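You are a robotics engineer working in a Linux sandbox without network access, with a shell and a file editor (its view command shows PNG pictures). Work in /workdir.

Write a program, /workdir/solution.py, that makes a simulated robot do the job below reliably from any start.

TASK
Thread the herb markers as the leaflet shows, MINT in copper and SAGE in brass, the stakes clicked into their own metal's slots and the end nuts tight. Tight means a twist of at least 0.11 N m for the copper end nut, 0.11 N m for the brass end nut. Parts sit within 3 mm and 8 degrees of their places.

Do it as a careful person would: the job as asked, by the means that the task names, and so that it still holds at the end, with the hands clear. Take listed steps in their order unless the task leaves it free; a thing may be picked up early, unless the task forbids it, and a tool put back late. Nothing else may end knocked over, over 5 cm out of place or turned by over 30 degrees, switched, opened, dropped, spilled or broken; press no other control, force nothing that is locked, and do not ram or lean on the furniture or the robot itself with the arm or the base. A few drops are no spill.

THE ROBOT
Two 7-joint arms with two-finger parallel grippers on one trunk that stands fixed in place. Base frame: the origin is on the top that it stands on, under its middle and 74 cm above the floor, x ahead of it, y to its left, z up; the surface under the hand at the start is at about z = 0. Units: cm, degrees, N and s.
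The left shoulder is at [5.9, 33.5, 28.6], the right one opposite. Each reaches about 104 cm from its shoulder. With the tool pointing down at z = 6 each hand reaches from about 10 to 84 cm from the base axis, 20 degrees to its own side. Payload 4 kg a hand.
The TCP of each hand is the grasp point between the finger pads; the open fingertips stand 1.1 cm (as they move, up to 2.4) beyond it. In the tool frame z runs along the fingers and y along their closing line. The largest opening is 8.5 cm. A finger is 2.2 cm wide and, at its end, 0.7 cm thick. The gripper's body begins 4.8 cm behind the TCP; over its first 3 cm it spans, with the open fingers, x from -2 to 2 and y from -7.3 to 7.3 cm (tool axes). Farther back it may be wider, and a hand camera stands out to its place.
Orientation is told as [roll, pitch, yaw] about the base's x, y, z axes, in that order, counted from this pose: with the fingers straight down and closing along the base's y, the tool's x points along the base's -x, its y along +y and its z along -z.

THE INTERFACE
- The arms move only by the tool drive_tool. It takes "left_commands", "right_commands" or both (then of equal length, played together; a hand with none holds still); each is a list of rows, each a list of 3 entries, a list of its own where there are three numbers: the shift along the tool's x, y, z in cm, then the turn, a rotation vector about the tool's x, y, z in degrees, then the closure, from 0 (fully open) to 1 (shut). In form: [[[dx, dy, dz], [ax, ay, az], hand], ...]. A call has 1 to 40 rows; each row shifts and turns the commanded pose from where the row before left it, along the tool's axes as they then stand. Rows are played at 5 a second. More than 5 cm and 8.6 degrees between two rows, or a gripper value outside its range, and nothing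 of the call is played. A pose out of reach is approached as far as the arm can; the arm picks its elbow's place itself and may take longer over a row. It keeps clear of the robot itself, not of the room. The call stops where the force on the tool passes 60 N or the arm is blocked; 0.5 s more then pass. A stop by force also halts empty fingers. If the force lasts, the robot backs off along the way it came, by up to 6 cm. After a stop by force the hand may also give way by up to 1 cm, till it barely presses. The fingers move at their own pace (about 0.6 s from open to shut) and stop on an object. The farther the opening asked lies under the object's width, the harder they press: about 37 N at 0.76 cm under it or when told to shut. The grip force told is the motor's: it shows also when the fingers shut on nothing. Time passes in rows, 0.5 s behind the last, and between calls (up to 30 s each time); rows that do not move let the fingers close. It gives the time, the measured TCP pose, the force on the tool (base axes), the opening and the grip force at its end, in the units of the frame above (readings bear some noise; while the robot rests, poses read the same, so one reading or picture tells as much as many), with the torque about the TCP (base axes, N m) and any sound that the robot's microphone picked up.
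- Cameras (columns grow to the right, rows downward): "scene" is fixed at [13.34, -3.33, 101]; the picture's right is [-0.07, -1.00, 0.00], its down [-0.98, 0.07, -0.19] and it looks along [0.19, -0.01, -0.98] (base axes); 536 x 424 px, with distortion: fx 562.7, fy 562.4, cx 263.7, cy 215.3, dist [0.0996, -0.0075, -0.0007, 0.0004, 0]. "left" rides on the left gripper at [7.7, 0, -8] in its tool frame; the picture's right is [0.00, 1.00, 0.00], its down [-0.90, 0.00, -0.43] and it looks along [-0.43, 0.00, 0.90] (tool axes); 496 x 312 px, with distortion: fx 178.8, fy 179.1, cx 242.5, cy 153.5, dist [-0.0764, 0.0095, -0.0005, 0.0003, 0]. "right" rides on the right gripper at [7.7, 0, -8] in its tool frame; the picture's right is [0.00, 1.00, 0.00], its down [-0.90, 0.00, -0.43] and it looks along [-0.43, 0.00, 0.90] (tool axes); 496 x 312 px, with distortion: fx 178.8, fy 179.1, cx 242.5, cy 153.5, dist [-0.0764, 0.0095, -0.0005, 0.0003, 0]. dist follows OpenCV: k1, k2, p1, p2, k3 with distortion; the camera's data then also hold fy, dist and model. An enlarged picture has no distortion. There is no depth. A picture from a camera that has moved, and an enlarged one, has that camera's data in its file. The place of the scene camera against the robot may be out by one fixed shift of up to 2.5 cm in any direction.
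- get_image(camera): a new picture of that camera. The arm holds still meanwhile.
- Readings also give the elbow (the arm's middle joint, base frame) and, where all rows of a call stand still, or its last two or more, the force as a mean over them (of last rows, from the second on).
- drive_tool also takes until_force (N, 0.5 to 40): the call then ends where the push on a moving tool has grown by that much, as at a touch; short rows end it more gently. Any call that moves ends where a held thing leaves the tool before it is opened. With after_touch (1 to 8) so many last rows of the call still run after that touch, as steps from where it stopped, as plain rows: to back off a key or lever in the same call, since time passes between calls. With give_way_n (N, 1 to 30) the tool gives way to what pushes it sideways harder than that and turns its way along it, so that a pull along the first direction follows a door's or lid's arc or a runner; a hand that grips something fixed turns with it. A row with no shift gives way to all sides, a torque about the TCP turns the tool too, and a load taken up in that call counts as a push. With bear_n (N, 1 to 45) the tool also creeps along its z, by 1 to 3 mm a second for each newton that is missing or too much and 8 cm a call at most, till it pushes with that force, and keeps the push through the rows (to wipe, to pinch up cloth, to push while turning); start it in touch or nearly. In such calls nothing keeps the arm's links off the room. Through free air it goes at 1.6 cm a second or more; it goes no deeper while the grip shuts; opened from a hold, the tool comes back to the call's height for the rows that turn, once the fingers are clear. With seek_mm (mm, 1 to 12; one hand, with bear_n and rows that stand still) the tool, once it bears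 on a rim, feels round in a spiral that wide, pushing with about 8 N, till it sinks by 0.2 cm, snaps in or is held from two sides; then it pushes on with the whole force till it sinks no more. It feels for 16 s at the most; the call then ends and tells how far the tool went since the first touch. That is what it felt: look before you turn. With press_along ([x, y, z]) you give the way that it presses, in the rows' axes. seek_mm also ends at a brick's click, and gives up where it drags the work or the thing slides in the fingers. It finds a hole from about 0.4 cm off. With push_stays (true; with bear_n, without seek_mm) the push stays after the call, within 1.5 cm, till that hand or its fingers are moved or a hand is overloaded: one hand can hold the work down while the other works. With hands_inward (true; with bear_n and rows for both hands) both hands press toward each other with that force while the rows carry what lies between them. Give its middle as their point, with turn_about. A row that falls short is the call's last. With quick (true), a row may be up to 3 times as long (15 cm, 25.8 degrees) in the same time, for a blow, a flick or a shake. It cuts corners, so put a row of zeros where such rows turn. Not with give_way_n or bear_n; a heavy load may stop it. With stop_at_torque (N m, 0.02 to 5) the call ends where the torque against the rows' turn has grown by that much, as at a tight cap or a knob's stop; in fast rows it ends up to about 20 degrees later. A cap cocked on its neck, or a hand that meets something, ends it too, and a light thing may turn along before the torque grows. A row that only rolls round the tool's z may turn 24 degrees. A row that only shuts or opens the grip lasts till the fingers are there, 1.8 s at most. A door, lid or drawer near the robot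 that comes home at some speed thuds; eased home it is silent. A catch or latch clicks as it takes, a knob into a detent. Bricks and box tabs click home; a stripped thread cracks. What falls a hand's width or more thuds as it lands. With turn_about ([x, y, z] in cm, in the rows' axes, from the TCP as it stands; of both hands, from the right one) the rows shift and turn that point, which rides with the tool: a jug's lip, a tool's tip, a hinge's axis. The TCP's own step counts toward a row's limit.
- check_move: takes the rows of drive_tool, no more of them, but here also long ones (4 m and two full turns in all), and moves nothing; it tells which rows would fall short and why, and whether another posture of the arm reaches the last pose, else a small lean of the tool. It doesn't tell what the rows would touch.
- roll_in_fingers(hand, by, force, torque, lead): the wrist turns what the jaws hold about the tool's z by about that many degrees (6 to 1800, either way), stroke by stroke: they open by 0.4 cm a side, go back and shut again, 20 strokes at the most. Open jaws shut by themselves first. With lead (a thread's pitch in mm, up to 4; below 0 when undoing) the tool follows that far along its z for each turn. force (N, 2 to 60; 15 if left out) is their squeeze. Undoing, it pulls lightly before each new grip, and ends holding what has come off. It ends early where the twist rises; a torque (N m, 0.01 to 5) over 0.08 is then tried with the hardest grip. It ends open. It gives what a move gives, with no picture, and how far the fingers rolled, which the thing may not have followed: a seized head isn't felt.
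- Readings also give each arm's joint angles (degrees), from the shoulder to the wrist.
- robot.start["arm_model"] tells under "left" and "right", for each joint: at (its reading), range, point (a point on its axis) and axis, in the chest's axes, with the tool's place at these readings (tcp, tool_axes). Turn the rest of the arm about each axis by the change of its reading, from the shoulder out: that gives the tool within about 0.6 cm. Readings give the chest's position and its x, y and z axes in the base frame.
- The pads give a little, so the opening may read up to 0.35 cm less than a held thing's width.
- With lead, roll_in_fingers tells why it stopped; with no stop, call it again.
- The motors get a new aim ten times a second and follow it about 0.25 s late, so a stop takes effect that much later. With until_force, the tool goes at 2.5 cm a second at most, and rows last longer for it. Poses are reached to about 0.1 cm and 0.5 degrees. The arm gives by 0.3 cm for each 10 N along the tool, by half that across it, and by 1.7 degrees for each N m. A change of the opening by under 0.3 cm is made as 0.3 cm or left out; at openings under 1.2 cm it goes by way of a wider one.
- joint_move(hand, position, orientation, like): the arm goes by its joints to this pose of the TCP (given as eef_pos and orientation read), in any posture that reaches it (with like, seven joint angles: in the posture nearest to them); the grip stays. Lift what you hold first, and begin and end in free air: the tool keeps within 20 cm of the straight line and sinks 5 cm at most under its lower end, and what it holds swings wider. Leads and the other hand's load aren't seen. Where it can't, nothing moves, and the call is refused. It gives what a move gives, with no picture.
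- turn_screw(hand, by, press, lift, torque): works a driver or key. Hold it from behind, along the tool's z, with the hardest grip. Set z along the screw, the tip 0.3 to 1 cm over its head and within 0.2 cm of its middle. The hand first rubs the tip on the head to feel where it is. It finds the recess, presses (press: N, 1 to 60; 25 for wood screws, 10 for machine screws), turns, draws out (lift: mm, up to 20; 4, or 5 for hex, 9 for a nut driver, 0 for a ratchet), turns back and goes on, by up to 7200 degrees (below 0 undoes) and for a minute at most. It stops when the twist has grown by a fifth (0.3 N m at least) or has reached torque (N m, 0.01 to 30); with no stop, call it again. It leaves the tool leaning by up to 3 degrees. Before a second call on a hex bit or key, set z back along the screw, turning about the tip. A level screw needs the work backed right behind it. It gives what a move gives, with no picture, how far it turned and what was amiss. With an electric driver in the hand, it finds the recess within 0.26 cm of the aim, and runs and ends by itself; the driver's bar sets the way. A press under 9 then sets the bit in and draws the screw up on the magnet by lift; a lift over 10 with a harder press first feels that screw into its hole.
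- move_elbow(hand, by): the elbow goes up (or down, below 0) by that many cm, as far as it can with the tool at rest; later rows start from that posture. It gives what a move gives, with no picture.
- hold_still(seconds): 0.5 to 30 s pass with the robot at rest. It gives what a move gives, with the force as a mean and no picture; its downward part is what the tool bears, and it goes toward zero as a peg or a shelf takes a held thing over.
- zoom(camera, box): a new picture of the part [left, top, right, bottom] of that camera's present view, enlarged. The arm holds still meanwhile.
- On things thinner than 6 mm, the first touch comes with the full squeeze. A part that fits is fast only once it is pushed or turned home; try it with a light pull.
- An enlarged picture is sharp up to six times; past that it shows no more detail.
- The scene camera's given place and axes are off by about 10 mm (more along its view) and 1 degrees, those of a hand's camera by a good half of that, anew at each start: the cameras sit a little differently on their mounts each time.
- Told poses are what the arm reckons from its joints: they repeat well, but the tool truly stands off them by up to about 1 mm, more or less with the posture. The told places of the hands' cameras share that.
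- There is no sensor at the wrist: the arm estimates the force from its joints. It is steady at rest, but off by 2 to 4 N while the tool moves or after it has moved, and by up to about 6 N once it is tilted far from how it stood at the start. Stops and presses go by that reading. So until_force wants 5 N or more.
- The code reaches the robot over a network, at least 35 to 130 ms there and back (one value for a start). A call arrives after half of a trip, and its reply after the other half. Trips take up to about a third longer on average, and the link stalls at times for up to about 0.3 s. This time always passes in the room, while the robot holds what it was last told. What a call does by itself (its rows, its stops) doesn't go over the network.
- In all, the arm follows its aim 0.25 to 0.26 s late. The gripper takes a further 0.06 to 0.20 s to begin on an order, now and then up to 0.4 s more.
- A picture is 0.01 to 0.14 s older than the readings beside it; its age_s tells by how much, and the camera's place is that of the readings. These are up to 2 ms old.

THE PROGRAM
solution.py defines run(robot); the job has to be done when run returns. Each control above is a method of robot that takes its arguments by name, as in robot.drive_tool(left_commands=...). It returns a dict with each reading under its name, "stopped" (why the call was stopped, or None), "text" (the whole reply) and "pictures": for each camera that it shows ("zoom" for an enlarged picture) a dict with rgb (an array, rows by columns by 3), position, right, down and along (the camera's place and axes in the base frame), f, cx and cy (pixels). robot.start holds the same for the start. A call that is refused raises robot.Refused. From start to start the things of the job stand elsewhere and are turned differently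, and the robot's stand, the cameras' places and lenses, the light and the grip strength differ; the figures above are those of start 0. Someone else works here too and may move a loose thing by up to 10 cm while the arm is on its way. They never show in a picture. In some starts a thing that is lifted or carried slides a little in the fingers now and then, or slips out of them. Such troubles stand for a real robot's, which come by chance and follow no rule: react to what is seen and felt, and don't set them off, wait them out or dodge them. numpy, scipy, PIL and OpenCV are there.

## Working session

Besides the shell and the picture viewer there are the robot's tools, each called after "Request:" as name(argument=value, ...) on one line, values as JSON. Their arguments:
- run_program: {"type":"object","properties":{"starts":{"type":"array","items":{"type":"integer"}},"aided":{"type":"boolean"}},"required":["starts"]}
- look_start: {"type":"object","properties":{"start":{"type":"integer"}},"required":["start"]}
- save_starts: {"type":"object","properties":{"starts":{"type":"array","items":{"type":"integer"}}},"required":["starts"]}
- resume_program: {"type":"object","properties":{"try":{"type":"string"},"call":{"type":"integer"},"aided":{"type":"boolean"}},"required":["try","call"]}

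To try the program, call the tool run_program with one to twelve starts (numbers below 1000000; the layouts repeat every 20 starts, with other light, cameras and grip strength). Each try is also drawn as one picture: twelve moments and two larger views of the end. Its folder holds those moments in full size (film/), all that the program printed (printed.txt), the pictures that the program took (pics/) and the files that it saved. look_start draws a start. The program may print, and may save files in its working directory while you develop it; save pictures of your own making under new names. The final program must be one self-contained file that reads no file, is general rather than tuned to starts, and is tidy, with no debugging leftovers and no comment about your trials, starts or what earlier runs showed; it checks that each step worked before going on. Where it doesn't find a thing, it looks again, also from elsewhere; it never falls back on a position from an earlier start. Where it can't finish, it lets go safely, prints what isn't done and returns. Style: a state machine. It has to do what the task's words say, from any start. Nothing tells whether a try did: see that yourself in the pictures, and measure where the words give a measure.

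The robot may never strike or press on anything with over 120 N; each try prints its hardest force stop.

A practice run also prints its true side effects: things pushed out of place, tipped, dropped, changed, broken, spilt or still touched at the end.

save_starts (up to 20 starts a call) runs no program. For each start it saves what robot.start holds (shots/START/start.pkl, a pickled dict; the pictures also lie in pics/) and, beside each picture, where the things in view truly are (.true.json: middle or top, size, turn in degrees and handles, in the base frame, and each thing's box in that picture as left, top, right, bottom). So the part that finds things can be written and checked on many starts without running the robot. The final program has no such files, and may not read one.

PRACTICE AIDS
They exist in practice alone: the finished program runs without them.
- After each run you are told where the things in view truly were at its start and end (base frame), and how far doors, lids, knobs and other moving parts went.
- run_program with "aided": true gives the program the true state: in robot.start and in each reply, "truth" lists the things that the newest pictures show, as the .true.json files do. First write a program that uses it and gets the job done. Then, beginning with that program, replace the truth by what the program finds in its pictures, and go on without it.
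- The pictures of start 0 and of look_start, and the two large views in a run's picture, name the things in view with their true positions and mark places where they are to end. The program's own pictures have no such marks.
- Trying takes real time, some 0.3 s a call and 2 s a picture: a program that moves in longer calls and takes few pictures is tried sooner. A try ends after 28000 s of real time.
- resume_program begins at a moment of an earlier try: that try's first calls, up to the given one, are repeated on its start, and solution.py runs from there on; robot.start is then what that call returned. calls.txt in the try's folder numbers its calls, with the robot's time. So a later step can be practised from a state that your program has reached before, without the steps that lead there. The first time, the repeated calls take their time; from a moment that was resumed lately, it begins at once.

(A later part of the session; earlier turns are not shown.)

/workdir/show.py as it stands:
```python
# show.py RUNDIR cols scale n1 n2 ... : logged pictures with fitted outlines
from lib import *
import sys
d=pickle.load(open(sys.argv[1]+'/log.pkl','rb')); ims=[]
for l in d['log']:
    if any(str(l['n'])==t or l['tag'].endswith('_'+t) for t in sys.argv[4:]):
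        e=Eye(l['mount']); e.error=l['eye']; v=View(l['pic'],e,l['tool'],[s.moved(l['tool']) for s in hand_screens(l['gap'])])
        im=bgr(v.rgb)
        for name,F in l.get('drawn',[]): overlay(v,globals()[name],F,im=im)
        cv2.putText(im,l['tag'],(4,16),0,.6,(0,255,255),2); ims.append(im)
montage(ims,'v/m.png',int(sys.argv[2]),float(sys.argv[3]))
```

```bash
cd /workdir && cut -c1-260 runs/017_start4/trace.txt | sed -n 1,135p
```

```text
== SURVEY after #0 t=0 : copper stake in its slot
  #1 t=6 joint_move right  -> [ 40.01 -39.97  31.97] z[ 0. -0. -1.] yaw 60 gap 8.52 F[-0.1  0.2 -1.7] 
  #2 t=11 joint_move left  -> [35.78 23.05 35.7 ] z[-0.19 -0.01 -0.98] yaw -0 gap 8.52 F[-0.3 -1.9 -1. ] 
  #3 zoom left
  #4 get_image left
  #5 t=13 joint_move left  -> [40.   40.07 31.98] z[-0.  0. -1.] yaw 60 gap 8.52 F[-1.4 -3.1  0.2] 
  #6 t=27 joint_move right  -> [ 35.79 -22.98  35.64] z[-0.19  0.   -0.98] yaw -0 gap 8.52 F[-0.4 -1.1 -0.6] 
  #7 zoom right
  #8 get_image right
  #9 t=29 joint_move right  -> [ 39.95 -40.03  31.97] z[ 0. -0. -1.] yaw -60 gap 8.52 F[ 0.1  2.  -0.2] 
  #10 t=34 joint_move left  -> [36.77 -0.03 35.65] z[-0.19  0.   -0.98] yaw -0 gap 8.52 F[-1.  -0.9  0.2] 
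  #11 zoom left
  #12 get_image left
    find_fixtures: jig [ 30.18 -11.62   7.4 ] z[ 0. -0.  1.] head -15.9 boards ['[25.83 17.92  0.8 ] z[0. 0. 1.] head 0.5', '[ 28.53 -32.62   0.8 ] z[-0.  0.  1.] head -0.1'] leaflet [57.8  -6.82  8.25]
  cpu 25.5
== CALIBRATE after #12 t=34 : copper stake in its slot
  #13 t=62 joint_move left  -> [ 29.92 -19.57  18.98] z[ 0. -0. -1.] yaw -30 gap 8.52 F[ 0.5 -0.6  0.1] 
  #14 zoom left
  #15 t=76 joint_move left  -> [ 34.38 -18.39  19.  ] z[-0.  0. -1.] yaw -120 gap 8.52 F[-0.9 -2.1 -1.3] 
  #16 zoom left
  #17 t=78 joint_move left  -> [ 22.12 -13.77  16.34] z[ 0.4   0.11 -0.91] yaw -165 gap 8.52 F[ 0.6 -1.5 -1.6] 
  #18 zoom left
  #19 t=83 joint_move left  -> [30.37 -3.65 19.01] z[-0.  0. -1.] yaw 150 gap 8.52 F[-1.4 -2.  -0.8] 
  #20 zoom left
  #21 t=88 joint_move left  -> [36.88 -9.42 19.58] z[ 0.09 -0.33 -0.94] yaw -75 gap 8.52 F[-1.9 -1.  -0.9] 
  #22 zoom left
  #23 t=102 joint_move left  -> [37.36 -9.68 17.03] z[-0.33 -0.09 -0.94] yaw 15 gap 8.52 F[-2.  -1.4 -1.8] 
  #24 zoom left
    settle_eye: [ 29.77 -10.71   7.4 ] z[0. 0. 1.] head -15.6 share 0.70 eye [ 0.22  0.76 -0.16 -0.26  0.    0.36]
== CALIBRATE after #24 t=102 : copper stake in its slot
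  #25 t=108 joint_move left  -> [40.04 39.98 32.03] z[ 0. -0. -1.] yaw 60 gap 8.52 F[-0.4 -1.4 -0.7] 
  #26 t=112 joint_move right  -> [ 25.63 -17.45  19.04] z[ 0. -0. -1.] yaw -60 gap 8.52 F[ 2.2 -0.2 -0.7] 
  #27 zoom right
  #28 t=117 joint_move right  -> [ 30.03 -18.69  18.98] z[-0. -0. -1.] yaw -150 gap 8.52 F[-0.4  1.1  0.3] 
  #29 zoom right
  #30 t=123 joint_move right  -> [21.74 -8.58 16.3 ] z[ 0.41 -0.11 -0.91] yaw 165 gap 8.52 F[ 2.6  2.7 -0.4] 
  #31 zoom right
  #32 t=126 joint_move right  -> [33.97 -3.92 19.06] z[-0. -0. -1.] yaw 120 gap 8.52 F[-1.8  0.4 -2.4] 
  #33 zoom right
  #34 t=134 joint_move right  -> [ 36.65 -12.09  19.63] z[-0.08 -0.33 -0.94] yaw -105 gap 8.52 F[ 0.7  1.  -2.5] 
  #35 zoom right
  #36 t=141 joint_move right  -> [ 37.05 -12.68  17.01] z[-0.33  0.09 -0.94] yaw -15 gap 8.52 F[ 0.9  0.  -0.9] 
  #37 zoom right
    settle_eye: [ 29.82 -10.68   7.4 ] z[0. 0. 1.] head -15.9 share 0.79 eye [ 0.56 -0.43  0.28 -0.14  0.43 -0.05]
    find_fixtures: jig [ 29.89 -10.81   7.4 ] z[ 0. -0.  1.] head -15.7 boards ['[26.7  18.24  0.8 ] z[-0.  0.  1.] head 0.1', '[ 28.32 -31.75   0.8 ] z[-0. -0.  1.] head 0.0'] leaflet [58.81 -6.25  8.25]
    take_in: stakes {} spots (37,18 I ) (37,7 T ) (37,40 co) (34,41 S ) (33,43 co) (33,47 S ) (32,16 O ) (32,10 R ) (27,10 N ) (27,16 M ) (21,10 E ) (20,27 G ) (17,19 S ) (17,11 A )
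    take_in: stakes {'copper': array([ 26.27, -25.23,   2.43]), 'brass': array([ 26.31, -30.74,   2.61])} spots (37,18 I ) (37,7 T ) (37,40 co) (34,41 S ) (33,43 co) (33,47 S ) (32,16 O ) (32,10 R ) (27,10 N ) (27,16 M ) (21,10 E ) (20,27 G ) (17,19 S ) (17,11
    take_in: stakes {'copper': array([ 26.23, -25.37,   2.64]), 'brass': array([ 26.25, -30.79,   2.76])} spots (37,18 I ) (37,7 T ) (37,40 co) (34,41 S ) (33,43 co) (33,47 S ) (32,16 O ) (32,10 R ) (27,10 N ) (27,16 M ) (21,10 E ) (20,27 G ) (17,19 S ) (17,11
  cpu 38.8
== NEXT_STEP after #37 t=141 : copper stake in its slot
== FIND_STAKE after #37 t=141 : copper stake in its slot
  #38 t=173 joint_move right  -> [ 31.94 -18.39  15.22] z[-0.  0. -1.] yaw 0 gap 8.52 F[ 0.5  2.  -0.2] 
  #39 zoom right
  #40 t=175 drive_tool right  -> [ 31.94 -32.32  15.21] z[-0.  0. -1.] yaw 0 gap 8.52 F[ 0.8  2.5 -1.5] 
  #41 zoom right
    locate_stake: [ 26.36 -25.12   2.78] z[ 1.   -0.    0.01] head 89.9 moved [0.13 0.25 0.14]
== PICK_STAKE after #41 t=175 : copper stake in its slot
  #42 t=177 drive_tool right  -> [ 31.89 -32.29  15.18] z[-0. -0. -1.] yaw 0 gap 3.24 F[ 0.8  1.7 -1.2] 
  #43 t=180 joint_move right  -> [ 29.21 -25.06  11.54] z[-0.25  0.   -0.97] yaw -0 gap 3.24 F[-0.3 -1.5 -1.2] 
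  #44 zoom right
  #45 t=181 drive_tool right  -> [ 28.   -25.07   7.18] z[-0.25  0.   -0.97] yaw -0 gap 3.24 F[ 0.1  0.  -0.7] 
  #46 t=182 drive_tool right {'until_force': 6.0} -> [ 27.37 -25.09   4.74] z[-0.25  0.   -0.97] yaw -0 gap 3.24 F[ 0.2 -0.2 -0.5] 
  #47 t=184 drive_tool right  -> [ 27.39 -25.1    4.77] z[-0.25 -0.   -0.97] yaw 0 gap 1.8 F[ 0.3 -0.5 -1.1] 
  #48 t=185 drive_tool right  -> [ 27.34 -25.1   11.72] z[-0.25 -0.   -0.97] yaw 0 gap 1.8 F[ 0.6  0.4 -3.3] 
== HAND_OVER after #48 t=185 : copper stake in its slot
  #49 zoom right
    stake_in_fingers: share 0.73 change [ 0.02  0.01 -0.01 -1.12 -0.09 -0.37] foot moved [-0.01  0.03 -0.11]
  #50 t=198 joint_move right  -> [ 30.46 -18.8   24.09] z[-0.31  0.55 -0.78] yaw 116 gap 1.8 F[ 0.1  1.3 -2. ] 
  #51 t=199 drive_tool left  -> [40.06 39.96 32.02] z[ 0. -0. -1.] yaw 60 gap 2.52 F[-0.2 -1.2 -0.7] 
  #52 t=204 joint_move left  -> [ 26.62 -10.65  36.65] z[ 0.24 -0.52 -0.82] yaw 25 gap 2.52 F[-1.7 -1.  -1.5] 
  #53 t=205 joint_move left  -> [ 26.54 -10.6   33.67] z[ 0.24 -0.52 -0.82] yaw 25 gap 2.52 F[-1.1 -0.2 -0.7] 
  #54 zoom right
    stake_in_fingers: share 0.72 change [-0.01  0.01 -0.02 -0.07 -0.17 -0.13] foot moved [-0.   -0.02 -0.02]
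  #55 t=206 drive_tool left  -> [ 26.8  -10.93  33.25] z[ 0.24 -0.52 -0.82] yaw 25 gap 2.52 F[-1.6  0.  -0.7] 
  #56 t=210 drive_tool left {'until_force': 6.0} -> [ 28.48 -14.82  27.11] z[ 0.24 -0.52 -0.82] yaw 25 gap 2.52 F[-0.8 -0.4 -0.5] 
  #57 t=211 drive_tool left  -> [ 28.48 -14.79  27.09] z[ 0.24 -0.52 -0.82] yaw 25 gap 0.48 F[-0.9 -0.1 -0.7] 
  #58 t=212 drive_tool right  -> [ 30.46 -18.81  24.1 ] z[-0.31  0.55 -0.78] yaw 116 gap 3.56 F[ 0.4  1.3 -1.2] 
  #59 t=214 drive_tool right  -> [ 32.35 -22.09  28.75] z[-0.3   0.55 -0.78] yaw 116 gap 3.56 F[ 0.5  1.4 -2.3] 
== INSERT after #59 t=214 : copper stake in its slot
  #60 t=216 joint_move right  -> [ 40.01 -40.01  31.97] z[ 0.  0. -1.] yaw 120 gap 3.56 F[ 0.3  2.9 -2.5] 
  #61 zoom left
    stake_in_fingers: share 0.60 change [-0.24 -0.01 -0.43  0.02 -0.28  2.64] foot moved [ 0.29 -0.13 -0.36]
  #62 t=221 joint_move left  -> [ 33.88 -11.81  23.71] z[ 0. -0. -1.] yaw -18 gap 0.48 F[-0.4 -1.2 -0.5] 
  #63 zoom left
    track_jig: moved 0.06476680950192036 share 0.85 [ 29.78 -10.72   7.4 ] z[-0.  0.  1.] head -15.9
  #64 zoom left
    stake_in_fingers: share 0.61 change [-0.26  0.01 -0.6   0.19 -0.93 -0.06] foot moved [ 0.15 -0.07 -0.6 ]
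  #65 t=223 drive_tool left  -> [ 33.39 -11.82  21.83] z[ 0.02  0.   -1.  ] yaw -18 gap 0.48 F[-0.3 -0.6 -0.1] 
  #66 zoom left
    stake_in_fingers: share 0.61 change [ 0.11 -0.01  0.22  0.15  0.42 -1.06] foot moved [-0.07  0.01  0.22]
  #67 t=224 drive_tool left  -> [ 33.65 -11.87  21.07] z[ 0.01  0.   -1.  ] yaw -17 gap 0.48 F[-1.  -1.2 -0.3] 
  #68 t=227 drive_tool left {'until_force': 6.0} -> [ 33.66 -11.88  19.4 ] z[ 0.02  0.01 -1.  ] yaw -17 gap 0.48 F[-0.3 -0.3  1. ] 
  #69 t=229 drive_tool left {'until_force': 6.0} -> [ 33.68 -11.86  16.49] z[ 0.02  0.   -1.  ] yaw -17 gap 0.48 F[ 1.4 -1.3 -1.2] stopped in row 8 (left hand): the force on the tool changed by as much as was asked; the commanded pose now lies on the row's lin
  #70 t=234 drive_tool left {'bear_n': 8, 'seek_mm': 4, 'press_along': [0.01, -0.01, 1.0]} -> [ 33.94 -11.85  13.51] z[ 0.04 -0.01 -1.  ] yaw -17 gap 0.48 F[-1.7 -1.8 -0.3] the left tool went since the first touch: [0.23, 0.04, -2.55] | heard: snap | stopped i
  #71 t=235 drive_tool left  -> [ 33.94 -11.85  13.51] z[ 0.04 -0.01 -1.  ] yaw -17 gap 0.48 F[-2.4  0.1  5.1] 
  #72 t=236 drive_tool left  -> [ 33.94 -11.85  13.51] z[ 0.04 -0.01 -1.  ] yaw -17 gap 0.48 F[-3.   1.7 10.3] 
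  #73 t=238 drive_tool left  -> [ 33.93 -11.85  13.51] z[ 0.04 -0.01 -1.  ] yaw -17 gap 0.48 F[-3.9  3.8 15.8] 
  #74 t=239 drive_tool left  -> [ 33.93 -11.85  13.51] z[ 0.04 -0.01 -1.  ] yaw -17 gap 0.48 F[-4.7  5.7 20.9] 
  #75 t=240 drive_tool left  -> [ 33.96 -11.85  13.38] z[ 0.04 -0.01 -1.  ] yaw -17 gap 0.48 F[-5.1  6.8 23.5] 
  #76 t=241 drive_tool left  -> [ 34.04 -11.87  13.04] z[ 0.04 -0.01 -1.  ] yaw -17 gap 0.48 F[-4.5  7.1 24.3] 
  #77 t=243 drive_tool left  -> [ 34.06 -11.89  12.92] z[ 0.04 -0.01 -1.  ] yaw -17 gap 0.48 F[-4.   6.4 26.5] 
  #78 t=244 drive_tool left  -> [ 34.06 -11.89  12.91] z[ 0.04 -0.01 -1.  ] yaw -17 gap 0.48 F[-4.7  8.1 32.1] 
  #79 t=245 drive_tool left  -> [ 34.06 -11.89  12.9 ] z[ 0.04 -0.01 -1.  ] yaw -17 gap 0.48 F[-7.  11.7 38.1] 
  #80 t=246 drive_tool left  -> [ 34.06 -11.9   12.89] z[ 0.04 -0.01 -1.  ] yaw -17 gap 0.48 F[-7.6 13.2 43.4] 
  #81 t=248 drive_tool left  -> [ 34.06 -11.9   12.89] z[ 0.05 -0.01 -1.  ] yaw -17 gap 0.48 F[-8.4 14.8 48.4] 
  SETBACK the stake did not click into its slot
== RECOVER after #81 t=248 : copper stake in its slot
  #82 t=249 drive_tool left  -> [ 34.13 -11.82  20.69] z[ 0.05 -0.01 -1.  ] yaw -17 gap 0.48 F[-1.5  0.  -7.2] 
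  #83 t=250 drive_tool left  -> [ 34.06 -12.07  23.76] z[ 0.05 -0.01 -1.  ] yaw -16 gap 0.48 F[-1.  -0.6 -6.7] 
== INSERT after #83 t=250 : copper stake in its slot
  #84 zoom left
    stake_in_fingers: share 0.21 None
  SETBACK it is not to be seen between the fingers
== RECOVER after #84 t=250 : copper stake in its slot
== INSERT after #84 t=250 : copper stake in its slot
  #85 zoom left
    stake_in_fingers: share 0.25 None
  SETBACK it is not to be seen between the fingers
== RECOVER after #85 t=250 : copper stake in its slot
== INSERT after #85 t=250 : copper stake in its slot
  #86 zoom left
    stake_in_fingers: share 0.25 None
  SETBACK it is not to be seen between the fingers
== RECOVER after #86 t=250 : copper stake in its slot
== INSERT after #86 t=250 : copper stake in its slot
  #87 zoom left
    stake_in_fingers: share 0.26 None
  SETBACK it is not to be seen between the fingers
== RECOVER after #87 t=250 : copper stake in its slot
== INSERT after #87 t=250 : copper stake in its slot
  #88 zoom left
    stake_in_fingers: share 0.26 None
  SETBACK it is not to be seen between the fingers
== RECOVER after #88 t=250 : copper stake in its slot
== INSERT after #88 t=250 : copper stake in its slot
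```

```bash
cd /workdir && cut -c1-230 runs/017_start0/trace.txt | grep -v "zoom" | sed -n 8,110p; python3 show.py runs/017_start0 4 0.7 calibrate
```

```text
  #9 t=10 joint_move right  -> [ 39.98 -40.02  31.98] z[ 0.  0. -1.] yaw -60 gap 8.5 F[0.  0.8 0.5] 
  #10 t=15 joint_move left  -> [36.77 -0.   35.67] z[-0.19  0.   -0.98] yaw 0 gap 8.5 F[ 1.8  2.8 -0.7] 
  #12 get_image left
    find_fixtures: jig [38.7  -6.09  7.4 ] z[-0.  0.  1.] head -179.2 boards ['[36.41 18.06  0.8 ] z[-0.  0.  1.] head 0.3', '[ 38.07 -29.93   0.8 ] z[-0. -0.  1.] head 0.1'] leaflet [69.81 -4.    8.25]
  cpu 24.2
== CALIBRATE after #12 t=15 : copper stake in its slot
  #13 t=41 joint_move left  -> [ 38.46 -14.05  19.03] z[-0.  0. -1.] yaw -30 gap 8.5 F[1.  0.7 0.7] 
  #15 t=55 joint_move left  -> [ 42.84 -12.91  19.03] z[-0. -0. -1.] yaw -120 gap 8.5 F[1.  1.5 0.6] 
  #17 t=57 joint_move left  -> [30.66 -8.29 16.36] z[ 0.41  0.11 -0.91] yaw -165 gap 8.5 F[0.9 3.2 0.5] 
  #19 t=62 joint_move left  -> [38.88  1.88 18.97] z[ 0. -0. -1.] yaw 150 gap 8.5 F[ 0.9  3.6 -0.4] 
  #21 t=68 joint_move left  -> [45.34 -3.87 19.58] z[ 0.09 -0.33 -0.94] yaw -75 gap 8.5 F[0.1 2.6 0.3] 
  #23 t=82 joint_move left  -> [45.98 -4.12 17.02] z[-0.33 -0.09 -0.94] yaw 15 gap 8.5 F[-0.4  2.6  1.1] 
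    settle_eye: [38.76 -6.17  7.4 ] z[0. 0. 1.] head -178.9 share 0.34 eye [ 0.11  0.22 -0.69  0.58  0.87  0.28]
  #25 t=87 joint_move left  -> [40.04 40.05 32.  ] z[-0. -0. -1.] yaw 60 gap 8.5 F[-0.8  2.3  0.3] 
  #26 t=92 joint_move right  -> [44.52 -6.05 35.66] z[-0.19  0.   -0.98] yaw -0 gap 8.5 F[ 0.3 -0.2  1.5] 
    track_jig: moved 0.11069907143865032 share 0.86 [38.78 -6.05  7.4 ] z[-0.  0.  1.] head -179.1
  SETBACK the views of the jig do not agree
== RECOVER after #27 t=92 : copper stake in its slot
== CALIBRATE after #27 t=92 : copper stake in its slot
  #28 t=97 joint_move right  -> [ 39.97 -40.04  32.01] z[-0.  0. -1.] yaw -120 gap 8.5 F[-0.1  1.7  2.2] 
  #29 t=102 joint_move left  -> [ 38.55 -14.04  18.95] z[-0. -0. -1.] yaw -30 gap 8.5 F[1.2 2.6 0.2] 
  #31 t=116 joint_move left  -> [ 42.98 -12.84  19.04] z[-0. -0. -1.] yaw -120 gap 8.5 F[-0.6  2.9  0.6] 
  #33 t=118 joint_move left  -> [30.73 -8.21 16.37] z[ 0.41  0.1  -0.91] yaw -165 gap 8.5 F[-0.7  2.  -1.4] 
  #35 t=123 joint_move left  -> [39.04  1.88 18.97] z[ 0.  0. -1.] yaw 150 gap 8.5 F[-0.9  1.4  1.1] 
  #37 t=129 joint_move left  -> [45.37 -3.81 19.62] z[ 0.09 -0.33 -0.94] yaw -75 gap 8.5 F[-0.2  1.6  1.7] 
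  #39 t=143 joint_move left  -> [46.05 -4.09 17.  ] z[-0.33 -0.09 -0.94] yaw 15 gap 8.5 F[0.6 4.2 1.5] 
    settle_eye: [38.75 -6.29  7.4 ] z[0. 0. 1.] head -178.5 share 0.17 eye [ 0.2  -0.03 -0.54 -0.23  0.63 -0.16]
  #41 t=149 joint_move left  -> [39.97 39.97 31.99] z[ 0. -0. -1.] yaw 60 gap 8.5 F[-0.1  1.1  0.7] 
  #42 t=153 joint_move right  -> [44.57 -6.05 35.66] z[-0.19 -0.   -0.98] yaw -0 gap 8.5 F[-1.7 -0.7  0.3] 
    track_jig: moved 0.05865945021471739 share 0.86 [38.84 -6.06  7.4 ] z[-0.  0.  1.] head -179.1
  SETBACK the views of the jig do not agree
== RECOVER after #43 t=153 : copper stake in its slot
== CALIBRATE after #43 t=153 : copper stake in its slot
  #44 t=158 joint_move right  -> [ 39.97 -39.96  32.01] z[-0. -0. -1.] yaw -120 gap 8.5 F[0.  1.1 1. ] 
  #45 t=164 joint_move left  -> [ 38.66 -14.05  19.03] z[-0. -0. -1.] yaw -30 gap 8.5 F[ 0.5  1.9 -0.6] 
  #47 t=178 joint_move left  -> [ 43.01 -12.82  18.99] z[-0. -0. -1.] yaw -120 gap 8.5 F[ 0.   2.5 -0.1] 
  #49 t=180 joint_move left  -> [30.78 -8.24 16.34] z[ 0.41  0.11 -0.91] yaw -165 gap 8.5 F[0.4 1.1 0.2] 
  #51 t=185 joint_move left  -> [39.04  1.92 19.03] z[-0. -0. -1.] yaw 150 gap 8.5 F[0.6 2.3 0.5] 
  #53 t=191 joint_move left  -> [45.5  -3.84 19.58] z[ 0.09 -0.33 -0.94] yaw -75 gap 8.5 F[-0.4  5.1  0. ] 
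  #55 t=205 joint_move left  -> [46.07 -4.05 17.02] z[-0.33 -0.09 -0.94] yaw 15 gap 8.5 F[-0.3  2.4  1.5] 
    settle_eye: [38.77 -6.17  7.4 ] z[0. 0. 1.] head -179.0 share 0.49 eye [ 0.13  0.12 -1.06 -0.12  0.77  0.41]
  #57 t=210 joint_move left  -> [40.02 39.98 31.98] z[ 0.  0. -1.] yaw 60 gap 8.5 F[1.4 2.3 1.6] 
  #58 t=215 joint_move right  -> [44.58 -6.03 35.67] z[-0.19 -0.   -0.98] yaw -0 gap 8.5 F[-0.4  0.4  0.5] 
    track_jig: moved 0.08240471286983829 share 0.86 [38.77 -6.02  7.4 ] z[-0.  0.  1.] head -179.1
  SETBACK the views of the jig do not agree
== RECOVER after #59 t=215 : copper stake in its slot
== CALIBRATE after #59 t=215 : copper stake in its slot
  #60 t=220 joint_move right  -> [ 40.   -39.99  32.03] z[-0.  0. -1.] yaw -120 gap 8.5 F[-0.9  1.1  0.3] 
  #61 t=225 joint_move left  -> [ 38.51 -13.93  18.99] z[-0. -0. -1.] yaw -30 gap 8.5 F[0.5 1.3 0.1] 
  #63 t=239 joint_move left  -> [ 42.94 -12.75  18.99] z[ 0. -0. -1.] yaw -120 gap 8.5 F[0.4 1.5 0.7] 
  #65 t=242 joint_move left  -> [30.76 -8.2  16.33] z[ 0.41  0.11 -0.91] yaw -165 gap 8.5 F[ 1.3  1.6 -0.2] 
  #67 t=247 joint_move left  -> [38.99  1.93 19.04] z[ 0.  0. -1.] yaw 150 gap 8.5 F[-1.4  0.7  0.6] 
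  #69 t=252 joint_move left  -> [45.43 -3.83 19.63] z[ 0.09 -0.33 -0.94] yaw -75 gap 8.5 F[-0.9  2.4 -0.7] 
  #71 t=266 joint_move left  -> [46.06 -4.04 16.99] z[-0.33 -0.09 -0.94] yaw 15 gap 8.5 F[0.  4.2 0.7] 
    settle_eye: [38.74 -6.19  7.4 ] z[0. 0. 1.] head -179.2 share 0.84 eye [ 0.49  0.15 -1.26 -0.2  -0.21  0.26]
== CALIBRATE after #72 t=266 : copper stake in its slot
  #73 t=272 joint_move left  -> [40.02 40.   31.97] z[-0.  0. -1.] yaw 60 gap 8.5 F[-0.2  1.2  0.2] 
  #74 t=275 joint_move right  -> [ 34.57 -12.98  18.97] z[-0. -0. -1.] yaw -60 gap 8.5 F[ 0.5 -0.3  1.5] 
  #76 t=279 joint_move right  -> [ 38.96 -14.11  19.  ] z[-0. -0. -1.] yaw -150 gap 8.5 F[-1.6  0.7  0.3] 
  #78 t=286 joint_move right  -> [30.7  -4.02 16.32] z[ 0.41 -0.11 -0.91] yaw 165 gap 8.5 F[0.4 0.4 0.8] 
  #80 t=288 joint_move right  -> [42.94  0.55 19.01] z[-0. -0. -1.] yaw 120 gap 8.5 F[-0.8 -0.9  0.3] 
  #82 t=296 joint_move right  -> [45.56 -7.61 19.61] z[-0.09 -0.33 -0.94] yaw -105 gap 8.5 F[0.1 1.2 0.8] 
  #84 t=302 joint_move right  -> [45.97 -8.16 16.99] z[-0.33  0.09 -0.94] yaw -15 gap 8.5 F[-0.4  0.6  1.2] 
    settle_eye: [38.81 -6.2   7.4 ] z[0. 0. 1.] head -179.5 share 0.77 eye [ 0.02  0.11 -0.42 -0.19 -0.39  0.31]
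    find_fixtures: jig [38.95 -6.29  7.4 ] z[-0.  0.  1.] head -179.5 boards ['[37.03 18.49  0.8 ] z[-0. -0.  1.] head -0.0', '[ 38.1  -30.12   0.8 ] z[-0. -0.  1.] head -0.2'] leaflet [70.31 -4.    8.25]
    take_in: stakes {} spots (47,7 E ) (46,41 S ) (44,43 co) (43,47 S ) (43,16 O ) (43,11 R ) (38,19 T ) (37,15 A ) (35,27 S ) (34,7 I ) (32,11 G ) (32,16 N ) (31,-2 R ) (28,23 M )
    take_in: stakes {'copper': array([ 36.08, -23.58,   2.8 ]), 'brass': array([ 36.05, -29.08,   2.86])} spots (47,7 E ) (46,41 S ) (44,43 co) (43,47 S ) (43,16 O ) (38,19 T ) (37,15 A ) (35,27 S ) (34,7 I ) (32,11 G ) (32,16 N )
    take_in: stakes {'brass': array([ 35.98, -28.97,   2.65]), 'copper': array([ 35.92, -23.46,   2.68])} spots (47,7 E ) (46,41 S ) (44,43 co) (43,47 S ) (43,16 O ) (38,19 T ) (37,15 A ) (35,27 S ) (34,7 I ) (32,11 G ) (32,16 N )
  cpu 39.8
== NEXT_STEP after #85 t=302 : copper stake in its slot
== FIND_STAKE after #85 t=302 : copper stake in its slot
  #86 t=334 joint_move right  -> [ 45.46 -21.11  15.27] z[ 0. -0. -1.] yaw -45 gap 8.5 F[1.  1.2 0.8] 
  #88 t=336 drive_tool right  -> [ 35.56 -30.94  15.22] z[ 0.  0. -1.] yaw -45 gap 8.5 F[-0.1  1.6 -0.4] 
    locate_stake: [ 35.99 -23.48   2.82] z[ 1. -0.  0.] head 89.8 moved [ 0.07 -0.02  0.14]
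== PICK_STAKE after #89 t=336 : copper stake in its slot
  #90 t=339 drive_tool right  -> [ 35.59 -30.9   15.22] z[ 0. -0. -1.] yaw -45 gap 3.18 F[-0.4  1.7 -0.4] 
  #91 t=341 joint_move right  -> [ 36.58 -23.49  11.6 ] z[ 0. -0. -1.] yaw -0 gap 3.18 F[-0.8 -0.7  1.4] 
  #93 t=343 drive_tool right  -> [ 36.49 -23.46   7.13] z[-0. -0. -1.] yaw -0 gap 3.18 F[1.5 0.3 0.9] 
  #94 t=344 drive_tool right {'until_force': 6.0} -> [ 36.55 -23.46   4.62] z[-0. -0. -1.] yaw -0 gap 3.18 F[-0.2  0.   1.1] 
  #95 t=345 drive_tool right  -> [ 36.55 -23.46   4.64] z[-0. -0. -1.] yaw -0 gap 1.78 F[0.1 0.8 1. ] 
  #96 t=346 drive_tool right  -> [ 36.45 -23.48  11.64] z[-0. -0. -1.] yaw -0 gap 1.78 F[ 0.   0.2 -0.2] 
== HAND_OVER after #96 t=346 : copper stake in its slot
    stake_in_fingers: share 0.57 change [-0.   -0.71 -0.09  7.41 -0.61  3.1 ] foot moved [-0.04  0.04  0.09]
  #98 t=354 joint_move right  -> [ 24.22 -16.07  22.02] z[-0.39  0.47 -0.8 ] yaw -132 gap 1.78 F[ 0.  -0.9  0.8] 
  #99 t=360 joint_move right  -> [35.82 -9.93 23.75] z[ 0.07  0.88 -0.46] yaw 92 gap 1.78 F[ 0.4  1.5 -1.3] 
  #100 t=362 drive_tool left  -> [40.03 39.99 31.98] z[-0.  0. -1.] yaw 60 gap 2.52 F[-0.2  1.2  0.3] 
  #101 t=364 joint_move left  -> [36.05  0.18 36.66] z[ 0.   -0.57 -0.82] yaw 0 gap 2.52 F[0.3 2.5 0.2] 
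  #102 t=366 joint_move left  -> [35.95  0.13 33.61] z[ 0.   -0.57 -0.82] yaw 0 gap 2.52 F[-1.3  0.1 -0.1] 
    stake_in_fingers: share 0.55 change [-0.04 -0.55  0.02  3.73 -0.54  1.35] foot moved [-0.01  0.14 -0.06]
  #104 t=367 drive_tool left  -> [36.09  1.   32.45] z[-0.   -0.63 -0.78] yaw 1 gap 2.52 F[-1.4  1.5  0.5] 
  #105 t=370 drive_tool left {'until_force': 6.0} -> [36.1  -2.53 27.99] z[-0.01 -0.63 -0.78] yaw 1 gap 2.52 F[-1.3  0.6  0.8] stopped in row 13 (left hand): the force on the tool changed by as much as was asked; the commanded pos
  SETBACK the fingers met something on their way to the rod
  cpu 3.8
== RECOVER after #105 t=370 : copper stake in its slot
  #106 t=371 drive_tool left  -> [36.1  -2.53 27.99] z[-0.01 -0.63 -0.78] yaw 1 gap 2.83 F[-1.3  0.6  0.8] 
  #107 t=372 drive_tool left  -> [36.11  1.38 32.76] z[-0.01 -0.63 -0.78] yaw 1 gap 2.83 F[-0.8  1.4  0.9] 
== HAND_OVER after #107 t=372 : copper stake in its slot
  #108 t=375 joint_move left  -> [39.99 39.99 32.03] z[ 0. -0. -1.] yaw 60 gap 2.83 F[ 0.9  1.5 -1.3] 
    stake_in_fingers: share 0.52 change [-0.01 -0.19  0.04 -1.55 -0.02  2.41] foot moved [-0.    0.3  -0.19]
  #110 t=378 joint_move right  -> [ 35.54 -10.6   29.13] z[ 0.14  0.9  -0.42] yaw 95 gap 1.78 F[ 2.8  0.5 -1.3] 
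  #111 t=379 drive_tool left  -> [40.   40.   32.01] z[ 0.  0. -1.] yaw 60 gap 2.52 F[ 0.8  1.5 -1.3] 
  #112 t=382 joint_move left  -> [36.1   0.2  41.73] z[ 0.   -0.57 -0.82] yaw 0 gap 2.52 F[-0.5  2.5 -0.2] 
  #113 t=383 joint_move left  -> [35.98  0.19 38.62] z[ 0.   -0.58 -0.82] yaw 0 gap 2.52 F[0.  1.6 0.6] 
```

```bash
cd /workdir && python3 show.py runs/017_start0 3 0.9 14 16 18 20 22 24 97 103 109
```

```text
(no output)
```

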